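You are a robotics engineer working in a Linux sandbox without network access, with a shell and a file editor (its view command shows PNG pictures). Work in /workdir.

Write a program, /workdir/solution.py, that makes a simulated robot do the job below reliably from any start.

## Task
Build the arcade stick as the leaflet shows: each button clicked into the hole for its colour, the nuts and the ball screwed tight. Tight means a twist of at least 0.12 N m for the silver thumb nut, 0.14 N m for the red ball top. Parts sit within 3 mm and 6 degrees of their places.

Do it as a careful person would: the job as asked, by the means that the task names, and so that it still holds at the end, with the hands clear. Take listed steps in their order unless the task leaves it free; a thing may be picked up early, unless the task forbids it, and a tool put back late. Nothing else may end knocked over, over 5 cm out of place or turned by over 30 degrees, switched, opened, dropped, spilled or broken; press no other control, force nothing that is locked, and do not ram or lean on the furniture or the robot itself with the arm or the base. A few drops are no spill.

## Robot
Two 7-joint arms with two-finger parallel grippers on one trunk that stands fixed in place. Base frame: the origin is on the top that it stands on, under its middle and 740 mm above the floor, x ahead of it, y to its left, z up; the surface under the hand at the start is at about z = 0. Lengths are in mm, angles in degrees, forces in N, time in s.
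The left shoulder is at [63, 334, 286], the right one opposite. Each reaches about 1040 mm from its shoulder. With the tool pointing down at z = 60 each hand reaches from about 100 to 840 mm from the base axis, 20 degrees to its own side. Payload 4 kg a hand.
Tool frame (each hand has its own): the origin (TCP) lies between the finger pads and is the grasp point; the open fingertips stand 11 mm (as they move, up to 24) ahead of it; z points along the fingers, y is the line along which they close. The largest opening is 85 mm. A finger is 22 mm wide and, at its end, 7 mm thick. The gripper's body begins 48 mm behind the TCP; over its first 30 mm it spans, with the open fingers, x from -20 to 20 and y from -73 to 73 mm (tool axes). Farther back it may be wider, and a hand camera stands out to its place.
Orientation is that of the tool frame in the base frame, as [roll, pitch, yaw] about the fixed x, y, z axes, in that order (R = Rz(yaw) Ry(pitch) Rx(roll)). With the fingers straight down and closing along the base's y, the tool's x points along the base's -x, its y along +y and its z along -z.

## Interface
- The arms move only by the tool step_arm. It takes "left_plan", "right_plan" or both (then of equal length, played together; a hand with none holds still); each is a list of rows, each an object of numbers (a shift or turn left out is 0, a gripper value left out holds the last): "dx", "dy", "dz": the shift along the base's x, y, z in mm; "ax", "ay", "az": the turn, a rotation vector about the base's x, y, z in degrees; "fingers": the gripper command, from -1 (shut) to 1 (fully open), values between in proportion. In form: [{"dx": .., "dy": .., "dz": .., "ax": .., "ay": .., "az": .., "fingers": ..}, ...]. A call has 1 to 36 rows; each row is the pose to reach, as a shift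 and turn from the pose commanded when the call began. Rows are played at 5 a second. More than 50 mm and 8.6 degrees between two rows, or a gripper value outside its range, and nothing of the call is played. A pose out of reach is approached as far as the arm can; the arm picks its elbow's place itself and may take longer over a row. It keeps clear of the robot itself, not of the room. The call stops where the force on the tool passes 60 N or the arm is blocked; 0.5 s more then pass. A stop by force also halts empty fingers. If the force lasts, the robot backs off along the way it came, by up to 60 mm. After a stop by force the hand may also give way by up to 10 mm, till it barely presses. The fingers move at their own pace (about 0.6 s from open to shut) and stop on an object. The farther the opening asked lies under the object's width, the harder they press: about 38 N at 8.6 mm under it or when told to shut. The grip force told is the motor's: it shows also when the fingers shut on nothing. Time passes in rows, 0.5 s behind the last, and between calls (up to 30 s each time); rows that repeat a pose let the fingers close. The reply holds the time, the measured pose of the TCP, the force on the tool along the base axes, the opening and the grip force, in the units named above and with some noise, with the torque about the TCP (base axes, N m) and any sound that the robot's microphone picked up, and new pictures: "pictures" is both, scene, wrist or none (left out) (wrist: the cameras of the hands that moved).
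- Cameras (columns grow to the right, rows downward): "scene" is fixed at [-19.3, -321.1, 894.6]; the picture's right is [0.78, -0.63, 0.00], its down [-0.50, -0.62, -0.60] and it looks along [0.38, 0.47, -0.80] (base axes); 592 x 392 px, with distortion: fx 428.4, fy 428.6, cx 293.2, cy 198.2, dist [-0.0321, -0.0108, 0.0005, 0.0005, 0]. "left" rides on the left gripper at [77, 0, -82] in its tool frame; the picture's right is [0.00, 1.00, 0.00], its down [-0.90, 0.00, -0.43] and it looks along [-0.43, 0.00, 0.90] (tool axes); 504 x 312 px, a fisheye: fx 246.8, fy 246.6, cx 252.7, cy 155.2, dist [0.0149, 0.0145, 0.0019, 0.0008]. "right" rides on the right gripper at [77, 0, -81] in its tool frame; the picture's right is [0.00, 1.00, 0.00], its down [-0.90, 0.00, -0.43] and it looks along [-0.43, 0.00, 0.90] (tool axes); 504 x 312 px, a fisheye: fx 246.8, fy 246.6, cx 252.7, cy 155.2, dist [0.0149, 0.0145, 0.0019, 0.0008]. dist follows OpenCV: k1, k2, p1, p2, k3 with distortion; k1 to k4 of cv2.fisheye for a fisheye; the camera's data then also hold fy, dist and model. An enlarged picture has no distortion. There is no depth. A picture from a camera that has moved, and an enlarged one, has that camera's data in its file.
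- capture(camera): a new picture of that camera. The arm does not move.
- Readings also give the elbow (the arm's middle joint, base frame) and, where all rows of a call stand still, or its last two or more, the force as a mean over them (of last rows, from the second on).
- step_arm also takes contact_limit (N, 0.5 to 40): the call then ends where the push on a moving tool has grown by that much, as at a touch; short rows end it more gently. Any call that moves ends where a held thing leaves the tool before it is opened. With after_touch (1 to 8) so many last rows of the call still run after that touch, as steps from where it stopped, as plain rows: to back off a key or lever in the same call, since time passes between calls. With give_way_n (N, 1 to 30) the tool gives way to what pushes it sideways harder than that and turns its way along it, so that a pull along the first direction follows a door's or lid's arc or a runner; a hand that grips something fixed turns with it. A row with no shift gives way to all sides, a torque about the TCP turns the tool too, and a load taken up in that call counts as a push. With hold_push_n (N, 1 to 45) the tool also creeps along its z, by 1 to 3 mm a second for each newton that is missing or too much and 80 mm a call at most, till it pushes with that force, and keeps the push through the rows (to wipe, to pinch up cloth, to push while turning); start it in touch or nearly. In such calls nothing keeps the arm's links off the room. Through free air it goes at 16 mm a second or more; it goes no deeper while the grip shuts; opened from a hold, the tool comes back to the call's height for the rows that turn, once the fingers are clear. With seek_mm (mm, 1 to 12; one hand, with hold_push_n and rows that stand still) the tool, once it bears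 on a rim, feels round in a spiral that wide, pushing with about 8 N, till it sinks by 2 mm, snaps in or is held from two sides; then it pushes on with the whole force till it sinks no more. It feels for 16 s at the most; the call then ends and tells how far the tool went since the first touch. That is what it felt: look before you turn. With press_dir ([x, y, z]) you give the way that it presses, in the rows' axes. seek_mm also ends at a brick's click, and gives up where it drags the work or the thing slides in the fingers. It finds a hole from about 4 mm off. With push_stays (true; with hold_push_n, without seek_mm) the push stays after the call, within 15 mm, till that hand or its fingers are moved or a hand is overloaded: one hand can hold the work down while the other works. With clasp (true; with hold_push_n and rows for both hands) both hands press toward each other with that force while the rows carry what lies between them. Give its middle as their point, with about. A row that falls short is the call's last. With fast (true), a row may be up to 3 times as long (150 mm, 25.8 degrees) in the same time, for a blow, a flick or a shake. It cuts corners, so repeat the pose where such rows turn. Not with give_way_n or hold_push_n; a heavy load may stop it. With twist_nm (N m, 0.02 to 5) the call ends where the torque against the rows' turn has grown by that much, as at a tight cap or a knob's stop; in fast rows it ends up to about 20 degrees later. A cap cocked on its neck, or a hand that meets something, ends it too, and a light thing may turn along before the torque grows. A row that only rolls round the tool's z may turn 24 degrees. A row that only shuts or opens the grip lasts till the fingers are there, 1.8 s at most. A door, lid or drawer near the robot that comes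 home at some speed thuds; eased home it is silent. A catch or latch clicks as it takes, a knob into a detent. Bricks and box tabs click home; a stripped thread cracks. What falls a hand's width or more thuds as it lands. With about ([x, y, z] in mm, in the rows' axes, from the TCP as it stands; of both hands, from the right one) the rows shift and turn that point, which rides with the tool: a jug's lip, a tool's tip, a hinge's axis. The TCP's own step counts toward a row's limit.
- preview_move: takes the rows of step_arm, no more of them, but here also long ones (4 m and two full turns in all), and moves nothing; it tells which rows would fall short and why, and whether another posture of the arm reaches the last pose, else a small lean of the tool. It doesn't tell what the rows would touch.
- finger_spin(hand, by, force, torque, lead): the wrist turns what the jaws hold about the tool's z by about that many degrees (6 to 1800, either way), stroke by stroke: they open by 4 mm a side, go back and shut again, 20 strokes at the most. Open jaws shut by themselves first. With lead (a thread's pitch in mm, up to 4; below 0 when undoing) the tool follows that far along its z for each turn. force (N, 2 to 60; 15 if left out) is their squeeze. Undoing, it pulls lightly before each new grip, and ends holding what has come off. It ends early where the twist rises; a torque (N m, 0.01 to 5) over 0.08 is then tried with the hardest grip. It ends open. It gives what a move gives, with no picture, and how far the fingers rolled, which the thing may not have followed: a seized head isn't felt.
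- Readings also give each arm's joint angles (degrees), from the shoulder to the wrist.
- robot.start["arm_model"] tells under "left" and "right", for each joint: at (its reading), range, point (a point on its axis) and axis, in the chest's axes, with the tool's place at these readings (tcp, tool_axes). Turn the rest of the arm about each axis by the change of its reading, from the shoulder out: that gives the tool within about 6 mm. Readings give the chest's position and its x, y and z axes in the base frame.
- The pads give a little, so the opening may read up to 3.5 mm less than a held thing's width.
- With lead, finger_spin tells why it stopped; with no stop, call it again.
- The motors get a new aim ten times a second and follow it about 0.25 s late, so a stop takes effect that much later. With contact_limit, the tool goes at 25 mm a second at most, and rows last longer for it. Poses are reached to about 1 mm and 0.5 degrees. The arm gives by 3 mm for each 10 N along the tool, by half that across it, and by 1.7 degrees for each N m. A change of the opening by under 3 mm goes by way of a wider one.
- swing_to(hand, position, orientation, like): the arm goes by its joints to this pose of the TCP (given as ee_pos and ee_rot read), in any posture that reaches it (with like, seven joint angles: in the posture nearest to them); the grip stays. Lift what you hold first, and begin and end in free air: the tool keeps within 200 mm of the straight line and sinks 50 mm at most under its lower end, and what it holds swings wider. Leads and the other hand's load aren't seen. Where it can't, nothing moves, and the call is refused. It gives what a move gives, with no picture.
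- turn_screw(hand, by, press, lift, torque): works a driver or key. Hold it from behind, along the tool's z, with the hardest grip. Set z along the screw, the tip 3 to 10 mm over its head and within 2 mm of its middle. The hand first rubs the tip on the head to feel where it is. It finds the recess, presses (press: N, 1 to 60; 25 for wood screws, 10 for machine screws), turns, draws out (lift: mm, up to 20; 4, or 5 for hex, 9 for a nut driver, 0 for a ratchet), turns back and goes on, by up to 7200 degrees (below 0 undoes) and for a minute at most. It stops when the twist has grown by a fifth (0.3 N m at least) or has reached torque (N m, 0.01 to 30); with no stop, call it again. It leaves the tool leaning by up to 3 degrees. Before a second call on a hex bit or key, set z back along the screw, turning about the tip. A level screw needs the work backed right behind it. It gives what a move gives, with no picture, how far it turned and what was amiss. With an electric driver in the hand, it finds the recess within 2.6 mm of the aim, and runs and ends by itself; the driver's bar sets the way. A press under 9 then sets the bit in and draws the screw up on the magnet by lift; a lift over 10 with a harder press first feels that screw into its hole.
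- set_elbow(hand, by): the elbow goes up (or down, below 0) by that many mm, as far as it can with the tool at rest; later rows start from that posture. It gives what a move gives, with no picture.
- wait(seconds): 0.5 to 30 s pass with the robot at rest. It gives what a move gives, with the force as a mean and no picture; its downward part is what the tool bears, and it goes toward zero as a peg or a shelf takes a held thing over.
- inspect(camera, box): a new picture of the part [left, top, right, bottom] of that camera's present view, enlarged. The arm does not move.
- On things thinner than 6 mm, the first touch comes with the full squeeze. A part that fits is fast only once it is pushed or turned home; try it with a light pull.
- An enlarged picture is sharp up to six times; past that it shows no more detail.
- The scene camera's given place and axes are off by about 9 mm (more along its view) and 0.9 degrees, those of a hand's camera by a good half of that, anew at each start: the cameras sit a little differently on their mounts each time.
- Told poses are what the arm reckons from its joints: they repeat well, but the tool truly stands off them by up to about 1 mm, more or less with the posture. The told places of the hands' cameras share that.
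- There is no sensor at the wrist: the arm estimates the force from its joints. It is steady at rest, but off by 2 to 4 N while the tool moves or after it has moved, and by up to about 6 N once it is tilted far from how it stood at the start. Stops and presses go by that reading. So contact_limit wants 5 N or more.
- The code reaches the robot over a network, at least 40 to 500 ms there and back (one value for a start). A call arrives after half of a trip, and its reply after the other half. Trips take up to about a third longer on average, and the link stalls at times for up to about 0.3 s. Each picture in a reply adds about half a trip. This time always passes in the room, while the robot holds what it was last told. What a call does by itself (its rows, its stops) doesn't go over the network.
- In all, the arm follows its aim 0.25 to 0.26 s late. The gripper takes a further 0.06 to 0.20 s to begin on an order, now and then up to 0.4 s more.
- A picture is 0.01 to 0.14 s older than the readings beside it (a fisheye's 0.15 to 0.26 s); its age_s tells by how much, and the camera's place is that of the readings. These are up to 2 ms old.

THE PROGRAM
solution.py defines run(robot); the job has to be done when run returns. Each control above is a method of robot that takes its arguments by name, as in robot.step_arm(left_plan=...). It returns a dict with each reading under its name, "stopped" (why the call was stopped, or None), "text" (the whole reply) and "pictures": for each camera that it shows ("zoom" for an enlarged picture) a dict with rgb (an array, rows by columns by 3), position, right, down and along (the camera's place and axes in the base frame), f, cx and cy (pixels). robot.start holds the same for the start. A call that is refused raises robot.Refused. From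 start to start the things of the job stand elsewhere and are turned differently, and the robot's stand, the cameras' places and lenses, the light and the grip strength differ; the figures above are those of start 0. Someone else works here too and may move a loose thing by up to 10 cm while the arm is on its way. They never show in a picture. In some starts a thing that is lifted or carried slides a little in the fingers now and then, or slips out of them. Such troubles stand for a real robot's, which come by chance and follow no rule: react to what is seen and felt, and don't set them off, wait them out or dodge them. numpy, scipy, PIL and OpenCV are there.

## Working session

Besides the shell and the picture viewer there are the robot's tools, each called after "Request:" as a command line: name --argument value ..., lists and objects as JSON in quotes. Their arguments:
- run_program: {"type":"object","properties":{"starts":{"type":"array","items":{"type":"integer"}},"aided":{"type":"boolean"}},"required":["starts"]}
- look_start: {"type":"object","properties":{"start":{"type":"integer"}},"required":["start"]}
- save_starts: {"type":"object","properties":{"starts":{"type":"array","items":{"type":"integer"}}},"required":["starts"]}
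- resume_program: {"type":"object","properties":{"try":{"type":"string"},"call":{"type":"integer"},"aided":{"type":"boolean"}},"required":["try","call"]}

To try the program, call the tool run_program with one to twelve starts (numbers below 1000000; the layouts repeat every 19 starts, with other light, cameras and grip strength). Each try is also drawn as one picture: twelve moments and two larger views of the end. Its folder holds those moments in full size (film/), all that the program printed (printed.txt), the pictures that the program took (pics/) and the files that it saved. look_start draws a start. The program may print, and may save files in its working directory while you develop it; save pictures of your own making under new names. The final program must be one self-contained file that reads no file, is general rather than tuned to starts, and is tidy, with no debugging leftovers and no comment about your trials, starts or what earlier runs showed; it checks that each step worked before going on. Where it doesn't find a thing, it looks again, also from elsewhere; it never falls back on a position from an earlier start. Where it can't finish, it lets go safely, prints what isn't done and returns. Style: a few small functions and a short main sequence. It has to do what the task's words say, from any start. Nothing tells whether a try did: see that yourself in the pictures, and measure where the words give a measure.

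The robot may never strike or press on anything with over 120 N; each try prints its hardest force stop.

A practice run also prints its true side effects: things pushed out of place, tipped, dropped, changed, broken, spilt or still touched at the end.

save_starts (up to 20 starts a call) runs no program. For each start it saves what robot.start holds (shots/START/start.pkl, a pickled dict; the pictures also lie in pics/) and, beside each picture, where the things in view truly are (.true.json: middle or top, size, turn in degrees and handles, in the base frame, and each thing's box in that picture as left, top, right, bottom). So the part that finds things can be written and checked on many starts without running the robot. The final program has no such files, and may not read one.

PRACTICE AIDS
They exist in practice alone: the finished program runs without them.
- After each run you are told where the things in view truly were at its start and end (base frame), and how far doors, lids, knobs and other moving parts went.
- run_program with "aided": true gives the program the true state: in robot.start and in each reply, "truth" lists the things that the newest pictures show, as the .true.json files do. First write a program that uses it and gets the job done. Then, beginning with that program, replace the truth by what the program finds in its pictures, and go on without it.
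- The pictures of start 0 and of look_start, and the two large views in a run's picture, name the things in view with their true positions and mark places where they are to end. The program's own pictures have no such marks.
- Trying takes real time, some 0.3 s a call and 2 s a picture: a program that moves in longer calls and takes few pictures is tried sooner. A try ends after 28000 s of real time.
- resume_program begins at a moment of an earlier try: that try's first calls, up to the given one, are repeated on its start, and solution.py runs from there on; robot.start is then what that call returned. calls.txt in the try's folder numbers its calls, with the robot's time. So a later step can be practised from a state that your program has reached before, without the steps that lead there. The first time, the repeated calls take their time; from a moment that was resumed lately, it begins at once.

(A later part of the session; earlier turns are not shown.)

```bash
cd /workdir; cat dev/s5_hand.py dev/s6_bench.py
```

```text
# ---------------------------------------------------------------- arms

SIDE = {"left": 1, "right": -1}
OPEN = 85.0
CRUISE = 170.0          # a height of the TCP at which anything held clears the work
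CAMERA_IN_TOOL = frame((76.8, 0, -82.1), (0, -25.5, 0)) @ frame(turn=(0, 0, 90))


def tip_reach(opening):
    """How far the fingertips stand ahead of the TCP; the fingers swing on parallel links."""
    return np.sqrt(57.0 ** 2 - (opening / 2 - 5.5) ** 2) - 33.0


def finger_corners(opening):
    """The corners of each finger in the tool's frame."""
    profile = [(12, 0, 0), (12, 9, 0), (12, 0, 38), (18, 36, 55)]
    return [[(x, side * (opening / 2 + out), tip_reach(opening) + 1 - up) for half, out, up in profile
             for x in (-half, half)] for side in (1, -1)]


def hull(opening):
    """Points on the outside of the fingers, the gripper's body, its camera and the wrist."""
    profile = [(0, 0), (7, 0), (15, 10), (24, 25), (32, 40), (38, 55)]
    fingers = [(x, side * min(opening / 2 + out, 73), tip_reach(opening) - up)
               for out, up in profile for x in (-11, 0, 11) for side in (1, -1)]
    body = [(x, y, -80) for x in (-30, 0, 30) for y in (-70, -45, 0, 45, 70)]
    camera = [(x, y, -66) for x in (55, 78, 100) for y in (-25, 0, 25)]
    return np.vstack([fingers, body, camera] + [rim((0, 0, z), 48, count=12)[:, :3] for z in (-130, -250)])


def row(shift=(0, 0, 0), turn=(0, 0, 0)):
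    return dict(zip(("dx", "dy", "dz", "ax", "ay", "az"), map(float, (*shift, *turn))))


class Hand:
    """One arm with its gripper and camera. Both hands share one dict of readings."""

    def __init__(self, robot, name, readings):
        self.robot, self.name, self.readings = robot, name, readings
        self.shoulder = np.array([*robot.start["arm_model"][name]["point"][0][:2], 0])
        self.lens = robot.start["pictures"][name]
        self.camera = SimpleNamespace(mount=np.eye(4), white=np.ones(3, np.float32))
        self.aim = self.pose
        self.load = np.empty((0, 3))      # the corners of what it holds, in the tool's frame
        self.grasp = None                 # how it holds a loose part
        self.parked = False

    def call(self, control, **arguments):
        reply = getattr(self.robot, control)(**arguments)
        self.readings.update(reply)
        self.aim = self.pose
        return reply

    def read(self, what):
        return self.readings[f"{self.name}_{what}"]

    @property
    def pose(self):
        pose = frame(self.read("ee_pos"))
        pose[:3, :3] = Rotation.from_euler("xyz", self.read("ee_rot"), degrees=True).as_matrix()
        return pose

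    @property
    def point(self):
        return self.pose[:3, 3]

    @property
    def opening(self):
        return self.read("gripper_width")

    def ceiling(self, point):
        """The greatest height of the TCP over this place, fingers down."""
        return np.sqrt(max(731 ** 2 - gap(point, self.shoulder) ** 2, 0)) - 24

    def reaches(self, point):
        """Whether the TCP gets to this point from above, without the elbow leaning out backwards."""
        nearest = max(np.sqrt(max(246 ** 2 - (point[2] + 24) ** 2, 0)), 165 + 0.4 * point[2])
        return gap(point, self.shoulder) > nearest and self.ceiling(point) > max(point[2], 135)

    def wrist(self, pose):
        """The last joint's angle at a pose, anticlockwise from above, with the elbow upright."""
        azimuth = bearing(pose[:3, 3] - self.shoulder)
        upright = Rotation.align_vectors(-UP, pose[:3, 2])[0]
        return wrap(bearing(upright.apply(pose[:3, 1])) - azimuth + 90)

    def stance(self, point, wrist, lean=0):
        return tool_pose(point, wrist + bearing(point - self.shoulder) + 180, lean)

    def over(self, pose):
        """The pose for travelling, straight over this one."""
        return raised(pose, min(CRUISE, self.ceiling(pose[:3, 3])) - pose[2, 3])

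    def sweep(self, start, goal, points):
        """Where points of the tool pass in a swing."""
        ends = [(bearing(pose[:3, 3] - self.shoulder), self.wrist(pose), gap(pose[:3, 3], self.shoulder), pose[2, 3])
                for pose in (start, goal)]
        azimuth, wrist, radius, height = np.linspace(*ends, 20).T[..., None]
        x, y, z = (points @ (frame(turn=-heading_of(goal) * UP) @ goal)[:3, :3].T).T
        flat = np.exp(1j * np.radians(azimuth)) * (radius - np.exp(1j * np.radians(wrist)) * (x + 1j * y))
        return np.dstack([flat.real, flat.imag, height + z]) + self.shoulder

    def swing(self, goal):
        """Goes to a pose by the joints, which keeps the elbow upright and so away from the walls."""
        azimuth, wrist = -SIDE[self.name] * np.array([bearing(goal[:3, 3] - self.shoulder), self.wrist(goal)])
        angles = Rotation.from_matrix(goal[:3, :3]).as_euler("xyz", degrees=True)
        try:
            stopped = self.call("swing_to", hand=self.name, position=goal[:3, 3].tolist(), orientation=angles.tolist(),
                                like=[float(azimuth), 10, 0, 90, 0, 70, float(wrist)])["stopped"]
        except self.robot.Refused as refusal:
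            raise NoWay(f"no way for the {self.name} arm: {refusal}") from None
        if stopped:
            raise Setback(stopped)

    def play(self, rows, **options):
        """Plays rows and keeps track of the commanded pose, which is steadier than the readings."""
        last = [rows[-1].get(key, 0) for key in ("dx", "dy", "dz", "ax", "ay", "az")]
        aim = frame(self.aim[:3, 3] + last[:3], last[3:]) @ frame(turn=turn_of(self.aim))
        reply = self.call("step_arm", **{f"{self.name}_plan": rows}, **options)
        lag = np.linalg.inv(aim) @ self.pose
        if not reply["stopped"] and np.linalg.norm(lag[:3, 3]) < 2 and np.linalg.norm(turn_of(lag)) < 1:
            self.aim = aim @ frame(0.3 * lag[:3, 3], 0.3 * turn_of(lag))
        return reply

    def way_to(self, goal):
        return goal[:3, 3] - self.aim[:3, 3], turn_of(goal @ np.linalg.inv(self.aim))

    def can_move(self, goal):
        preview = self.robot.preview_move(**{f"{self.name}_plan": [row(*self.way_to(goal))]})
        return "would fall short" not in preview["text"]

    def move(self, goal, step=30.0, opening=None, **options):
        """Goes to a nearby pose along a straight line; returns whether the way was free."""
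        shift, turn = self.way_to(goal)
        count = min(int(max(np.linalg.norm(shift) / step, np.linalg.norm(turn) / 4)) + 1, 36)
        rows = [row(share * shift, share * turn) for share in np.arange(1, count + 1) / count]
        if opening is not None:
            rows[0]["fingers"] = 2 * opening / OPEN - 1
        return not self.play(rows, **options)["stopped"]

    def descend(self, goal, step=5.0, opening=None):
        """Goes down where nothing should be in the way, ready to stop at a touch."""
        if not self.move(goal, step, opening, contact_limit=10):
            raise Setback(f"the {self.name} hand met something on its way down")

    def rise(self, opening=None):
        """Goes straight up to the height for travelling, gently at first."""
        if self.point[2] < self.over(self.aim)[2, 3] - 15:
            self.move(raised(self.aim, 15), step=6)
            self.move(self.over(self.aim))
        if opening:
            self.grip(opening)

    def press(self, force, **options):
        return self.play([row()] * 3, hold_push_n=force, press_dir=[0, 0, -1], **options)

    def grip(self, opening):
        self.play([{"fingers": 2 * opening / OPEN - 1}])

    def release(self, opening):
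        self.grip(opening)
        self.load, self.grasp = np.empty((0, 3)), None

    def look(self, point, radius, at_load=False):
        """An enlarged picture of everything within the radius of a point."""
        x, y, z = apply(np.linalg.inv(self.pose @ CAMERA_IN_TOOL), point)
        middle = self.lens["f"] * np.arctan2(np.hypot(x, y), z) * unit(np.array([x, y]))
        return self.enlarge(middle, self.lens["f"] * np.arctan2(radius, np.linalg.norm([x, y, z])), at_load)

    def enlarge(self, middle, half, at_load=False):
        size = np.array(self.lens["rgb"].shape[1::-1])
        halves = np.minimum(max(half, 30), size / 2)
        middle = np.clip(np.add(middle, (self.lens["cx"], self.lens["cy"])), halves, size - halves)
        box = [int(round(edge)) for edge in (*(middle - halves), *(middle + halves))]
        blanks = finger_corners(self.opening) + ([self.load] if len(self.load) and not at_load else [])
        picture = self.robot.inspect(camera=self.name, box=box)["pictures"]["zoom"]
        return View(picture, self.camera, [apply(self.pose, corners) for corners in blanks])


# ---------------------------------------------------------------- the work place

def plate_corners(margin=0):
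    return [(x * (125 + margin), y * (85 + margin), 0) for x, y in ((1, 1), (-1, 1), (-1, -1), (1, -1))]


def cells_of(points):
    return np.round((np.asarray(points)[..., :2] - CELLS[0, 0, :2]) / CELL).astype(np.int32)


def paint(heights, corners, height):
    cv2.fillConvexPoly(heights, cells_of(corners), float(height))


def circle(centre, radius):
    return rim(centre, radius)[:, :3]


class Bench:
    """Both hands, and all that is known of the things on the table."""

    def __init__(self, robot):
        readings = dict(robot.start)
        self.hands = [Hand(robot, name, readings) for name in SIDE]
        self.relief = None                  # for each cell, a height above which the air is free
        self.case = self.panel = None       # the pose of the panel's top: when seated, and now
        self.loose, self.fitted = [], []    # parts on the table; parts in the panel, in its frame
        self.last_seen = None               # where to search for a part that has gone astray
        self.done = []

    def seats(self, kind):
        """The seats that still wait for a part of this kind."""
        return [np.array([*seat, 0.0]) for seat in kind.seats
                if not any(part.kind is kind and gap(part.point, seat) < 1 for part in self.fitted)]

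    def take_relief(self, views, panel):
        """Learns where there is free air from views that show the panel at this pose."""
        self.relief = np.min([relief_of(view) for view in views], 0)
        paint(self.relief, apply(self.case, plate_corners(15)), 0)
        paint(self.relief, apply(panel, plate_corners(15)), PANEL_ON_RAILS - PANEL_THICKNESS)

    def take_stock(self, views):
        """Adds what the views show of the parts that are still missed."""
        def missed(kind):
            return len(self.seats(kind)) > sum(part.kind is kind for part in self.loose)

        for part in spot_parts(views, list(filter(missed, KINDS))):
            on_case = (np.abs(apply(np.linalg.inv(self.case), part.point)[:2]) < (130, 90)).all()
            if missed(part.kind) and not on_case and all(gap(part.point, other.point) > 26 for other in self.loose):
                self.loose.append(part)
        for kind, point in self.loose:
            paint(self.relief, circle(point, kind.ring[0] + 14), 0)

    def forget(self, part):
        self.loose = [other for other in self.loose if other is not part]

    def solids(self):
        """The outline and the height of each known thing."""
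        top = self.case[2, 3]
        solids = [(apply(pose, plate_corners()), pose[2, 3]) for pose in (self.case, self.panel)]
        solids += [(circle(apply(self.case, (*LEVER, 0)), 7), top + 42), (circle((0, 0, 0), 35), TALL)]
        solids += [(circle(apply(self.case, (*stud, 0)), 3), top + 12) for stud in STUDS]
        solids += [(circle(hand.shoulder, 70), TALL) for hand in self.hands]
        solids += [(circle(point, kind.ring[0]), point[2] + kind.height) for kind, point in self.loose]
        return solids + [(circle(apply(self.case, point), kind.width / 2), top + kind.home + kind.height)
                         for kind, point in self.fitted]

    def clash(self):
        """A measure of how far points reach into things. Known things weigh more than the rough relief."""
        known = np.zeros_like(self.relief)
        for corners, height in sorted(self.solids(), key=lambda solid: solid[1]):
            paint(known, corners, height)
        other = cv2.morphologyEx(self.relief, cv2.MORPH_CLOSE, np.ones((7, 7)))
        margin = cv2.getStructuringElement(cv2.MORPH_ELLIPSE, (5, 5))
        maps = [cv2.GaussianBlur(cv2.dilate(heights, margin), (0, 0), blur) for heights, blur in ((known, 1.5), (other, 4))]

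        def measure(points):
            columns, rows = np.clip(cells_of(points), 0, np.array(known.shape[::-1]) - 1).reshape(-1, 2).T
            depths = [np.clip(heights[rows, columns] - points[..., 2].ravel(), 0, 15).sum() for heights in maps]
            return 4 * depths[0] + depths[1]
        return measure

    def route(self, hand, goal):
        """The poses to swing through to a goal: a point between is added if the direct way is not clear."""
        if self.relief is None:
            return [goal]
        clash, points, start = self.clash(), np.vstack([hull(hand.opening), hand.load]), hand.pose

        def cost(way):
            return sum(clash(hand.sweep(a, b, points)) + 0.3 * np.linalg.norm(a[:3, 3] - b[:3, 3]) + 50
                       + abs(hand.wrist(a) - hand.wrist(b)) for a, b in zip([start] + way, way))

        ways = [[goal]]
        if clash(hand.sweep(start, goal, points)) > 50:
            between = np.vstack([grid(240, 60) + (360, 100 * SIDE[hand.name], height) for height in (CRUISE, 260)])
            ways += [[hand.stance(point, wrist), goal] for point in filter(hand.reaches, between)
                     for wrist in (hand.wrist(start), hand.wrist(goal))]
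        return min(ways, key=cost)

    def travel(self, hand, goal):
        self.call_up(hand)
        for pose in self.route(hand, goal):
            hand.swing(pose)

    def stand_ready(self, hand):
        """Takes a hand high over its own half of the table."""
        ready = hand.stance(np.array([360.0, 200 * SIDE[hand.name], 380]), np.clip(hand.wrist(hand.pose), -165, 165))
        if np.linalg.norm(ready[:3, 3] - hand.point) > 20:
            for pose in [ready] if hand.parked else self.route(hand, ready):
                hand.swing(pose)
        hand.parked = False

    def call_up(self, hand):
        """Gives the table over to this hand: the other arm goes up out of the way."""
        for other in self.hands:
            if other is not hand and not other.parked:
                self.stand_ready(other)
                azimuth = -8 * SIDE[other.name]
                perch = frame(other.shoulder + 420 * towards(azimuth) + 720 * UP, azimuth * UP)
                other.swing(perch @ frame(turn=(0, -45, 0)) @ tool_pose((0, 0, 0), other.wrist(other.pose) + 180))
                other.parked = True
        if hand.parked:
            self.stand_ready(hand)

    def view_from(self, hand, station, wrist, target, radius):
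        """A view of a target from the free pose nearest to a station."""
        clash, points = self.clash(), np.vstack([hull(hand.opening), hand.load])
        poses = [hand.stance(point, wrist) for point in grid(250, 25) + station if hand.reaches(point)]
        if not poses:
            raise Setback(f"the {hand.name} hand cannot get a view")
        self.travel(hand, min(poses, key=lambda pose: clash(apply(pose, points)) + gap(pose[:3, 3], station)))
        return hand.look(target, radius)

    def views_round(self, hand, target, stations, radius):
        """Views of a target from over it; each station is a height and a turn of the wrist."""
        order = -1 if hand.wrist(hand.pose) > (stations[0][1] + stations[-1][1]) / 2 else 1
        return [self.view_from(hand, target + height * UP, wrist, target, radius) for height, wrist in stations[::order]]
```

```bash
cd /workdir; cat dev/s7_panel.py dev/s8_parts.py dev/s9_main.py
```

```text
# ---------------------------------------------------------------- the case and the panel

SURVEY = {"right": [(480, -20, -90), (270, -20, -90), (250, -130, 180), (330, -170, 90), (520, -170, 90)],
          "left": [(250, 130, 180), (270, 60, 90), (480, 60, 90), (470, 300, 90), (260, 300, 90)]}


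def survey(bench, attempt):
    """Looks over the whole table with each hand in turn, from other places at each attempt."""
    views = []
    for hand in sorted(bench.hands[::-1], key=lambda hand: hand.parked):
        bench.call_up(hand)
        bench.stand_ready(hand)
        for x, y, heading in SURVEY[hand.name]:
            hand.swing(tool_pose((x + 25 * (attempt % 3), y, 370), heading + 10 * (attempt % 2)))
            views.append(hand.enlarge((0, -25), 130))
        hand.camera.white = white_of(views[-len(SURVEY[hand.name]):])
    return views


def find_plates(bench, views):
    """Finds roughly where the panel and the case lie."""
    found = [max((search_plate(view, drawing, height) for view in views), key=lambda match: match[1])
             for drawing, height in zip(drawings(), (PANEL_ON_RAILS, 20))]
    if min(score for _, score in found) < 0.68:
        raise Setback("the panel or the case is not to be seen")
    bench.panel, bench.case = found[0][0], raised(found[1][0], PANEL_ON_CASE - 20)


def calibrate(bench, hand):
    """Finds how the hand's camera sits on its mount, and exactly where the panel is."""
    views = bench.views_round(hand, bench.panel[:3, 3], [(200, -105), (140, -35), (200, 35), (150, 105)], 130)
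    panel, quality = fit_mount(views, panel_shape, bench.panel)
    if quality < 0.8:
        hand.camera.mount = np.eye(4)
        raise Setback("the panel does not look as it should")
    bench.panel = panel


def measure_case(bench, hand):
    """Finds exactly where the case is. The rough search may have had it half a turn round its board."""
    views = bench.views_round(hand, apply(bench.case, (20, 0, 0)), [(200, -70), (180, 30)], 160)
    guesses = bench.case, bench.case @ frame((80, -10, 0), 180 * UP)
    case = max((search_near(views, case_outline, guess, grid(24, 3), 3, range(-9, 10, 2)) for guess in guesses),
               key=lambda match: match[1])[0]
    case, outline_quality = align(views, case_outline, case, FLAT, (4, 3, 2, 1))
    case, stud_quality = align(views, case_shape, case, FLAT, (1.5, 1, 1))
    if min(outline_quality, stud_quality) < 0.45:
        raise Setback("the case does not look as it should")
    bench.case = case


def panel_grasp(bench, hand):
    """The best grasp through two holes, in the panel's frame, and the width that it closes to."""
    clash, options = bench.clash(), []
    for a, b in permutations([np.array([x, y, 0.0]) for x, y, radius in BORES if radius == 15], 2):
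        width = gap(a, b) - 21.5
        if 35 < width < 68:
            grasp = tool_pose((a + b) / 2 + (tip_reach(width) - 9) * UP, bearing(b - a) + 90)
            ends = bench.panel @ grasp, bench.case @ grasp
            if all(hand.reaches(end[:3, 3]) and abs(hand.wrist(end)) < 168 for end in ends):
                cost = (gap(grasp[:3, 3], (0, 0)) + 0.3 * gap((grasp @ CAMERA_IN_TOOL)[:3, 3], (20, 0))
                        + 0.1 * abs(hand.wrist(ends[0]) - hand.wrist(ends[1]))
                        + sum(clash(apply(raised(end, 12), hull(width + 14))) for end in ends))
                options.append((cost, grasp, width))
    if not options:
        raise Unfinished("the panel is out of reach")
    return min(options, key=lambda option: option[0])[1:]


def panel_in_sight(hand, guess, free):
    """The pose of the panel right under the hand."""
    view = hand.look([*apply(hand.pose, (25, 0, 0))[:2], guess[2, 3]], 85, at_load=True)
    pose, quality = align([view], panel_shape, guess, free, (4, 3, 2, 1, 1))
    if quality < 0.6:
        raise Setback("the panel is not where it was")
    return pose


def pick_panel(bench, hand):
    """Lifts the panel. Returns its pose in the tool's frame and the opening that lets go of it."""
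    grasp, width = panel_grasp(bench, hand)
    bench.travel(hand, hand.over(bench.panel @ grasp))
    hand.descend(raised(bench.panel @ grasp, 45), opening=width + 14.5)
    bench.panel = panel_in_sight(hand, bench.panel, FLAT)
    hand.descend(raised(bench.panel @ grasp, 12))
    hand.descend(bench.panel @ grasp, step=4)
    hand.grip(0)
    if abs(hand.opening - width) > 4:
        hand.release(width + 14.5)
        raise Setback("the fingers missed the panel's holes")
    held = np.linalg.inv(hand.pose) @ bench.panel
    hand.load = apply(held, np.vstack(sides(0, 0, -PANEL_THICKNESS, 130, 90, 0))[:, :3])
    hand.rise()
    return held, width + 14.5


def lies_on(panel, case):
    off = np.linalg.inv(case) @ panel
    return np.linalg.norm(off[:3, 3]) < 2.5 and np.linalg.norm(turn_of(off)) < 1.3


def seat_panel(bench, hand, held):
    """Lowers the held panel over the lever and the studs; returns whether it came to lie flat."""
    bench.travel(hand, hand.over(bench.case @ np.linalg.inv(held)))
    for aside in ((0, 0), (0.7, 0), (-0.7, 0), (0, 0.7), (0, -0.7)):
        for height in (24, 17):
            held = np.linalg.inv(hand.pose) @ panel_in_sight(hand, hand.pose @ held, FREE)
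            goal = frame((*aside, 0)) @ bench.case @ np.linalg.inv(held)
            if hand.point[2] > goal[2, 3] + 60:
                hand.move(raised(goal, 55), step=20)
            hand.descend(raised(goal, height))
        hand.move(raised(goal, -3), step=2, contact_limit=10)
        panel = panel_in_sight(hand, hand.pose @ held, FREE)
        if lies_on(panel, bench.case):
            return True
        held = np.linalg.inv(hand.pose) @ panel
        hand.move(raised(hand.aim, 22), step=5)
    return False


def mount_panel(bench, attempt):
    """Steps 1 and 2 of the leaflet. Takes stock of the loose parts on the way."""
    views = survey(bench, attempt)
    find_plates(bench, views)
    bench.take_relief(views, bench.panel)
    hand = min(bench.hands, key=lambda hand: gap(hand.shoulder, bench.panel[:3, 3]))
    calibrate(bench, hand)
    measure_case(bench, hand)
    held, opening = pick_panel(bench, hand)
    rails = bench.panel
    if not seat_panel(bench, hand, held):
        hand.rise()
        bench.travel(hand, hand.over(rails @ np.linalg.inv(held)))
        hand.move(raised(rails @ np.linalg.inv(held), -3), step=5, contact_limit=10)
        hand.release(opening)
        raise Setback("the panel does not go onto the studs")
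    hand.release(opening)
    hand.rise(OPEN)
    bench.panel = bench.case
    check_panel(bench, hand)
    calibrate(bench, next(other for other in bench.hands if other is not hand))
    bench.take_relief(views, rails)
    bench.take_stock(views)


def check_panel(bench, hand):
    """Measures the seated panel anew from where the hand is, and searches for it if it has been moved."""
    shape, view = top_shape(bench.fitted), hand.look(apply(bench.case, (10, 0, 0)), 130)
    pose, quality = align([view], shape, bench.case, FLAT, (3, 2, 1, 1))
    if quality < 0.6:
        views = bench.views_round(hand, bench.case[:3, 3], [(250, -50), (250, 50)], 230)
        pose = search_near(views, shape, bench.case, grid(111, 3), 3, range(-30, 31, 3))[0]
        pose, quality = align(views, shape, pose, FLAT, (4, 3, 2, 1, 1))
        if quality > 0.6:
            bench.case = bench.panel = pose
        raise Setback("the case is not where it was")
    bench.case = bench.panel = pose


# ---------------------------------------------------------------- the loose parts

WRISTS = range(-165, 166, 15)
Grip = namedtuple("Grip", "kind foot lean")     # the foot's place in the tool's frame, and the tool's lean


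def usual_grip(kind, lean=0):
    tips = tool_pose((kind.tips + lean / 8) * UP, 0, lean)
    return Grip(kind, apply(np.linalg.inv(tips), (0, 0, 0)) + tip_reach(kind.width) * UP, lean)


def holding(grip, foot, heading):
    """The tool's pose when the part's foot is at this point."""
    return tool_pose(foot, heading, grip.lean) @ frame(-grip.foot)


def approach(bench, hand, grips, foot, clearance, attempt, facing=None):
    """Travels to over a place with the freest turn of the wrist. Returns the grip and the heading."""
    clash, options = bench.clash(), []
    for grip in grips:
        points = hull(grip.kind.width + clearance)
        for wrist in WRISTS:
            heading = heading_of(hand.stance(foot, wrist))
            pose = holding(grip, foot, heading)
            cost = clash(apply(pose, points)) + 4 * grip.lean + 0.1 * abs(wrist - hand.wrist(hand.pose))
            if facing is not None:
                cost += 0.2 * gap((pose @ CAMERA_IN_TOOL)[:3, 3], facing)
            if hand.reaches(pose[:3, 3]) and abs(hand.wrist(pose)) < 170:
                options.append((cost, grip, heading))
    distinct = []
    for _, grip, heading in sorted(options, key=lambda option: option[0]):
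        if all(grip.lean != other.lean or abs(wrap(heading - taken)) > 25 for other, taken in distinct):
            distinct.append((grip, heading))
    for grip, heading in distinct[attempt % 3:][:8]:
        try:
            bench.travel(hand, hand.over(holding(grip, foot, heading)))
        except NoWay:
            continue
        if hand.can_move(holding(grip, foot, heading)):
            return grip, heading
    raise Setback(f"the {hand.name} hand finds no way down")


def look_around(bench, hand, point):
    """Searches the surroundings of a place for the parts that are missed."""
    wrist = np.clip(hand.wrist(hand.pose), -165, 165)
    bench.take_stock([bench.view_from(hand, point * (1, 1, 0) + 80 * towards(angle) + 290 * UP, wrist, point, 170)
                      for angle in (180, 60, -60)])


def pick(bench, hand, part, attempt):
    """Lifts a part off the table, and returns how it is held."""
    kind = part.kind
    bench.forget(part)
    bench.last_seen = part.point
    grip, heading = approach(bench, hand, [usual_grip(kind, lean) for lean in (0, 12)], part.point, 14, attempt)
    over_top = kind.height - kind.tips
    hand.descend(raised(holding(grip, part.point, heading), max(over_top + 20, 48 - kind.tips)), opening=kind.width + 14)
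    point = pinpoint(hand.look(part.point + kind.height / 2 * UP, 36), kind, part.point)
    if point is None:
        raise Setback(f"the {kind.name} is not where it was")
    hand.descend(raised(holding(grip, point, heading), over_top + 6))
    hand.descend(holding(grip, point, heading), step=4)
    grip = grip._replace(foot=apply(np.linalg.inv(hand.pose), point) * (1, 0, 1))
    hand.grip(0)
    if abs(hand.opening - kind.width + 0.5) > 3:
        hand.release(kind.width + 14)
        raise Setback(f"the fingers did not close on a {kind.name}")
    hand.load = apply(np.linalg.inv(hand.pose), np.vstack([circle(point + z * UP, kind.ring[0])[::4] for z in (0, kind.height)]))
    hand.grasp = grip
    hand.rise()
    return grip


def check_load(hand, grip):
    """Looks at the part in the fingers, and returns the grip as it truly is."""
    kind = grip.kind
    if hand.opening < kind.width - 5:
        hand.release(OPEN)
        raise Setback(f"the {kind.name} slipped out of the fingers")
    pose = frame(apply(hand.pose, grip.foot), heading_of(hand.pose) * UP)
    view = hand.look(pose[:3, 3] + kind.height / 2 * UP, 32, at_load=True)
    pose, quality = align([view], kind.shape, pose, (0, 1), (3, 2, 1, 0.6))
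    return grip._replace(foot=apply(np.linalg.inv(hand.pose), pose[:3, 3]))


def lower(hand, goal, kind):
    """Lowers the held part into its seat, feeling for the way if it meets a rim. Returns whether it is in."""
    hand.descend(raised(goal, kind.entry - kind.rest + 5))
    hand.move(raised(goal, -2), step=2.5, contact_limit=7)
    for _ in range(2):
        if hand.point[2] > goal[2, 3] + 2.5:
            hand.press(10, seek_mm=4)
    if kind in BUTTONS and hand.point[2] < goal[2, 3] + 6:
        hand.press(18)
    return hand.point[2] < goal[2, 3] + 2.5


def is_fitted(bench, hand, kind, seat, height):
    """Whether a look from where the hand is shows the part in its seat, its foot at this height."""
    pose = bench.case @ frame(seat + (height - kind.home) * UP)
    view = hand.look(apply(pose, max(kind.home, 0) * UP), 40)
    return search_near([view], fitted_shape(kind), pose, grid(1.5, 0.5), 0.8)[1] > 0.7 * kind.par


def insert(bench, hand, grip, seat, attempt):
    """Puts the held part into a seat."""
    kind = grip.kind
    for retry in range(3):
        foot = apply(bench.case, seat + kind.rest * UP)
        _, heading = approach(bench, hand, [grip], foot, 7, attempt + retry, bench.case[:3, 3])
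        bench.last_seen = foot
        grip = hand.grasp = check_load(hand, grip)
        check_panel(bench, hand)
        if lower(hand, holding(grip, apply(bench.case, seat + kind.rest * UP), heading), kind):
            break
        hand.rise()
    else:
        raise Setback(f"the {kind.name} does not go in")
    hand.release(kind.width + 7)
    hand.rise(OPEN)
    if not is_fitted(bench, hand, kind, seat, kind.rest if kind.thread else kind.home):
        raise Setback(f"the {kind.name} is not in its place")
    bench.fitted.append(Part(kind, seat))


def put_down(bench, hand, takers):
    """Stands the held part on a free spot that these hands reach."""
    grip, clash = hand.grasp, bench.clash()
    room = np.vstack([circle((0, 0, z), radius) for radius, z in ((1, 3), (20, 3), (40, 3), (65, 40), (100, 100))])
    spots = [spot for spot in grid(300, 15) + (300, 80, 0) if all(taker.reaches(spot + 40 * UP) for taker in takers)]
    spot = min(spots, key=lambda spot: clash(spot + room) + 0.2 * gap(spot, hand.point))
    _, heading = approach(bench, hand, [grip], spot, 14, 0)
    hand.descend(raised(holding(grip, spot, heading), 15))
    hand.move(raised(holding(grip, spot, heading), -3), step=2, contact_limit=6)
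    hand.release(grip.kind.width + 14)
    hand.rise(OPEN)
    bench.loose.append(Part(grip.kind, spot))
    bench.last_seen = None


def fit_one(bench, kind, attempt):
    """Takes a part of this kind to a seat, beginning with the seats and parts that only one hand reaches."""
    def able(point):
        return [hand for hand in bench.hands if hand.reaches(point + (kind.tips + 23) * UP)]

    if bench.last_seen is not None:
        point, bench.last_seen = bench.last_seen, None
        look_around(bench, next(hand for hand in bench.hands if not hand.parked), point)
    if not any(part.kind is kind for part in bench.loose):
        views = survey(bench, attempt + 1)
        bench.take_stock(views)
    parts = [part for part in bench.loose if part.kind is kind and able(part.point)]
    if not parts:
        raise Setback(f"no {kind.name} is to be seen within reach")
    seat = min(bench.seats(kind), key=lambda seat: len(able(apply(bench.case, seat + kind.rest * UP))))
    takers = able(apply(bench.case, seat + kind.rest * UP))
    if not takers:
        raise Unfinished(f"the seat of a {kind.name} is out of reach")
    hand, part = min(((hand, part) for part in parts for hand in able(part.point)),
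                     key=lambda pair: (pair[0] not in takers, pair[0].parked, len(able(pair[1].point))))
    grip = pick(bench, hand, part, attempt)
    if hand not in takers:
        put_down(bench, hand, bench.hands)
        hand, part = takers[0], bench.loose[-1]
        grip = pick(bench, hand, part, 0)
    insert(bench, hand, grip, seat, 0)
    bench.last_seen = None


def tighten(bench, part, attempt):
    """Screws a part down until it is tight. The farther arm does it, as its elbow swings inwards."""
    kind, seat = part
    grip, (lead, torque) = usual_grip(kind), kind.thread
    foot = apply(bench.case, seat + kind.rest * UP)
    hand = max(bench.hands, key=lambda hand: (hand.reaches(foot + 25 * UP), gap(hand.shoulder, foot)))
    _, heading = approach(bench, hand, [grip], foot, 12, attempt, bench.case[:3, 3])
    check_panel(bench, hand)
    goal = holding(grip, apply(bench.case, seat + kind.rest * UP), heading)
    hand.descend(raised(goal, kind.height), opening=kind.width + 12)
    hand.descend(goal, step=4)
    for _ in range(4):
        stopped = hand.call("finger_spin", hand=hand.name, by=1800, force=15, torque=torque, lead=lead)["stopped"]
        if stopped:
            break
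    hand.rise(OPEN)
    if "rose to the torque" not in (stopped or ""):
        raise Setback(f"the {kind.name} did not come tight")
    if not is_fitted(bench, hand, kind, seat, kind.home):
        raise Setback(f"the {kind.name} is not screwed right down")


# ---------------------------------------------------------------- the job

def free_hands(bench):
    """Lifts the hand at work clear, and stands what it still holds on the table."""
    for hand in bench.hands:
        if not hand.parked:
            if len(hand.load) and hand.opening < 5:
                hand.release(OPEN)
            hand.rise()
            if len(hand.load) and hand.grasp:
                put_down(bench, hand, [hand])
            hand.release(OPEN)


def persist(bench, step, *arguments, attempts=5):
    """Carries out a step, starting it afresh after each setback."""
    for attempt in range(attempts):
        try:
            if attempt:
                free_hands(bench)
            return step(bench, *arguments, attempt)
        except Setback as setback:
            print(f"Trying again: {setback}")
            reason = str(setback)
    raise Unfinished(reason)


def build(bench):
    for hand in sorted(bench.hands, key=lambda hand: abs(hand.point[1])):
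        bench.stand_ready(hand)
    persist(bench, mount_panel, attempts=4)
    bench.done.append("panel")
    for kind in KINDS:
        for _ in kind.seats:
            persist(bench, fit_one, kind)
        for part in bench.fitted:
            if part.kind is kind and kind.thread:
                persist(bench, tighten, part, attempts=3)
        bench.done.append(kind.name)


def run(robot):
    bench = Bench(robot)
    try:
        build(bench)
        print("The arcade stick is built.")
    except (Unfinished, Setback) as trouble:
        left = [name for name in ["panel"] + [kind.name for kind in KINDS] if name not in bench.done]
        print(f"Stopped: {trouble}. Not done: {', '.join(left)}.")
    try:
        free_hands(bench)
        for hand in bench.hands:
            if not hand.parked:
                bench.stand_ready(hand)
    except Setback as trouble:
        print(f"The hands could not be taken clear: {trouble}.")
```

```bash
cd /workdir; cat dev/debug.py dev/lib.py dev/mont.py dev/nospin.py; ls runs 2>/dev/null | tail -20; ls -d */ | head -40
```

```text
# ---- development only
import pickle as _pk, time as _tm, traceback as _tb, sys as _sys
np.set_printoptions(suppress=True, linewidth=200, precision=2)
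_SHOTS = []
_LOG = open('log.txt', 'w')
def log(*a): print(*a, file=_LOG, flush=True)
def xy(p): return np.round(np.r_[p[:3, 3], turn_of(p)], 2)
_SKIP = ('call', 'play', '<listcomp>', '<genexpr>', '<lambda>', 'enlarge', 'run', '_run', '<module>', '_run_code', '_run_module_as_main', 'f', 'w', 'look', 'move', 'persist', 'build')
def _chain(n=3):
    fr = _sys._getframe(1); chain = []
    while fr and len(chain) < n:
        if fr.f_code.co_name not in _SKIP and fr.f_code.co_name[0] != '_' and fr.f_code.co_filename == _chain.__code__.co_filename: chain.append(fr.f_code.co_name)
        fr = fr.f_back
    return '<'.join(chain)
class _Spy:
    def __init__(s, robot): s.r = robot; s.start = robot.start; s.Refused = robot.Refused; s.n = 0; s.hands = {}; s.truth = None; s.lasth = 'left'
    def __getattr__(s, name):
        def f(**kw):
            try: r = getattr(s.r, name)(**kw)
            except s.Refused as e: s.n += 1; log('#%d REFUSED' % s.n, _chain(), kw, e); raise
            s.n += 1; tag = _chain()
            if r.get('truth'): s.truth = r['truth']
            if name == 'inspect':
                p = dict(r['pictures']['zoom']); p['tag'] = tag; p['hand'] = kw['camera']; p['call'] = s.n
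                h = s.hands[kw['camera']]
                p['mount'] = h.camera.mount.copy(); p['white'] = h.camera.white; p['tool'] = h.pose; p['opening'] = h.opening; p['truth'] = r.get('truth')
                p['jpg'] = cv2.imencode('.png', p.pop('rgb'))[1]
                _SHOTS.append(p); log('#%d shot %d' % (s.n, len(_SHOTS) - 1), tag)
            elif name == 'preview_move':
                if 'every row is in reach' not in r['text']: log('#%d PREVIEW' % s.n, r['text'][:400].replace('\n', ' | '))
            elif 'time' in r:
                h = kw.get('hand') or ('left' if 'left_plan' in kw else 'right' if 'right_plan' in kw else s.lasth); s.lasth = h
                std = ('time', 'stopped', 'text', 'pictures', 'truth', 'chest position', 'chest axes')
                extra = {k: v for k, v in r.items() if k not in std and not k.startswith(('left_', 'right_', 'stopped in')) and 'joints allow' not in k}
                j = r[h + '_joint angles']
                log('#%d' % s.n, tag, h[0], 't', r['time'], r[h + '_ee_pos'], r[h + '_ee_rot'], 'F', r[h + '_force'], 'w', r[h + '_gripper_width'], r[h + '_grip_force'], 'e', np.round(r[h + '_elbow']).astype(int).tolist(), 'j3', round(j[2]), 'j7', round(j[6]), ('STOP ' + r['stopped'][:130]) if r['stopped'] else '', extra or '')
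            return r
        return f
_hand_init = Hand.__init__
def _hi(self, robot, name, readings):
    _hand_init(self, robot, name, readings); robot.hands[name] = self
Hand.__init__ = _hi
_view_init = View.__init__
def _vi(self, picture, camera, blanks):
    _view_init(self, picture, camera, blanks); _SHOTS[-1]['blanks'] = blanks
View.__init__ = _vi
def _wrap(name, show):
    g = globals()[name]
    def w(*a, **k):
        r = g(*a, **k); t = show(r, *a, **k)
        if t: log('   ', name, _chain(2), t)
        return r
    globals()[name] = w
_wrap('align', lambda r, views, shape, pose, free, *a, **k: 'fit_mount' not in _chain(1) and '%s q%.2f d%s' % (xy(r[0]), r[1], xy(np.linalg.inv(pose) @ r[0])[list(free)]))
_wrap('search_near', lambda r, *a, **k: 'fit_mount' not in _chain(1) and '%s s%.2f' % (xy(r[0])[[0, 1, 2, 5]], r[1]))
_wrap('search_plate', lambda r, *a, **k: r[1] > 0.6 and '%s s%.2f' % (xy(r[0])[[0, 1, 2, 5]], r[1]))
_wrap('fit_mount', lambda r, views, *a: '%s q%.2f mount %s' % (xy(r[0]), r[1], xy(views[0].camera.mount)))
_wrap('lies_on', lambda r, p, c: '%s %s' % (r, xy(np.linalg.inv(c) @ p)))
_wrap('lower', lambda r, hand, goal, kind: '%s %s off %s' % (kind.name, r, hand.point - goal[:3, 3]))
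_wrap('colour_of', lambda r, views, t, kind, p: len(views) == 1 and r != kind.colour and 'COLOUR %s' % r)
_ts = Bench.take_stock
def _take_stock(self, views):
    _ts(self, views); log('    STOCK', len(self.loose), ' '.join('%s(%d,%d,%d)' % (p.kind.name[:3], *p.point) for p in self.loose)); np.save('relief.npy', self.relief.astype(np.int16))
Bench.take_stock = _take_stock
_sb = Setback.__init__
def _si(self, *a): _sb(self, *a); log('!! SETBACK', _chain(), *a)
Setback.__init__ = _si
_pick = pick
def pick(bench, hand, part, attempt):
    log('== PICK', part.kind.name, part.point, hand.name, attempt); return _pick(bench, hand, part, attempt)
_build = build
def build(bench):
    global _BENCH
    _BENCH = bench; _build(bench)
_run = run
def run(robot):
    t0 = _tm.time()
    try: _run(_Spy(robot))
    except Exception:
        log(_tb.format_exc()); print(_tb.format_exc()[-600:])
    _pk.dump(_SHOTS, open('shots.pkl', 'wb')); log('real', _tm.time() - t0, 'cpu', _tm.process_time())
import glob, pickle, sys
for f in sorted(glob.glob('/workdir/dev/s[0-9]_*.py')): exec(compile(open(f).read(), f, 'exec'))
np.set_printoptions(suppress=True,linewidth=200,precision=2)
def load(n,f='shots.pkl'): return pickle.load(open(sorted(glob.glob('/workdir/runs/%s*'%n))[0]+'/'+f,'rb'))
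def draw(view,shape,pose,im=None,col=(0,255,255)):
    im=np.ascontiguousarray(view.rgb[:,:,::-1]) if im is None else im
    for u,v in view.pixels(moved(pose,outline_in(view,shape,pose))[:,:3]):
        if 0<=u<im.shape[1] and 0<=v<im.shape[0]: im[int(round(min(v,im.shape[0]-1))),int(round(min(u,im.shape[1]-1)))]=col
    return im
def mont(ims,cols,sz=504,out='/workdir/tmp/a.png'):
    ims=[cv2.resize(x,(sz,int(sz*x.shape[0]/x.shape[1])),interpolation=cv2.INTER_AREA) for x in ims]
    while len(ims)%cols: ims.append(np.zeros_like(ims[0]))
    cv2.imwrite(out,np.vstack([np.hstack(ims[k:k+cols]) for k in range(0,len(ims),cols)]))
def xy(p): return np.r_[p[:3,3],turn_of(p)]
_load=load
def load(n):
    S=_load(n)
    for p in S:
        if 'jpg' in p: p['rgb']=cv2.imdecode(p.pop('jpg'),1)
    return S
def cam(m=None,w=None): return SimpleNamespace(mount=np.eye(4) if m is None else m,white=np.ones(3,np.float32) if w is None else w)
def V(p,c=None):
    v=View(p,c or cam(p['mount'],p.get('white')),p['blanks'] if 'blanks' in p else [apply(p['tool'],f) for f in finger_corners(p['opening'])]); v.rgb=p['rgb']; v.tool=p['tool']; return v
import json,time
def truth(k):
    T=[]
    for f in glob.glob(f'/workdir/shots/{k%19}/pics/*.true.json'):
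        for t in json.load(open(f))['things']:
            if not any(t['name']==u['name'] and t['centre']==u['centre'] for u in T): T.append(t)
    return T
exec(open('/workdir/dev/lib.py').read())
S=load(sys.argv[1]); ims=[]
for i in eval(sys.argv[2]):
    if i>=len(S): continue
    x=np.ascontiguousarray(S[i]['rgb'][::-1,::-1,::-1]); cv2.putText(x,f"{i} {S[i].get('tag','')[:40]}",(3,18),0,0.6,(0,255,255),2); ims.append(x)
mont(ims,int(sys.argv[3]),int(sys.argv[4]) if len(sys.argv)>4 else 400); print(len(S))
def tighten(bench, part, attempt): pass
010_start0
011_start0
012_start0
013_start0
014_start19
014_start20
014_start21
014_start22
014_start23
014_start24
014_start25
014_start26
014_start27
014_start28
014_start29
014_start30
015_start0
016_start19
016_start20
016_start29
__pycache__/
dev/
pics/
runs/
shots/
start0/
tmp/
```

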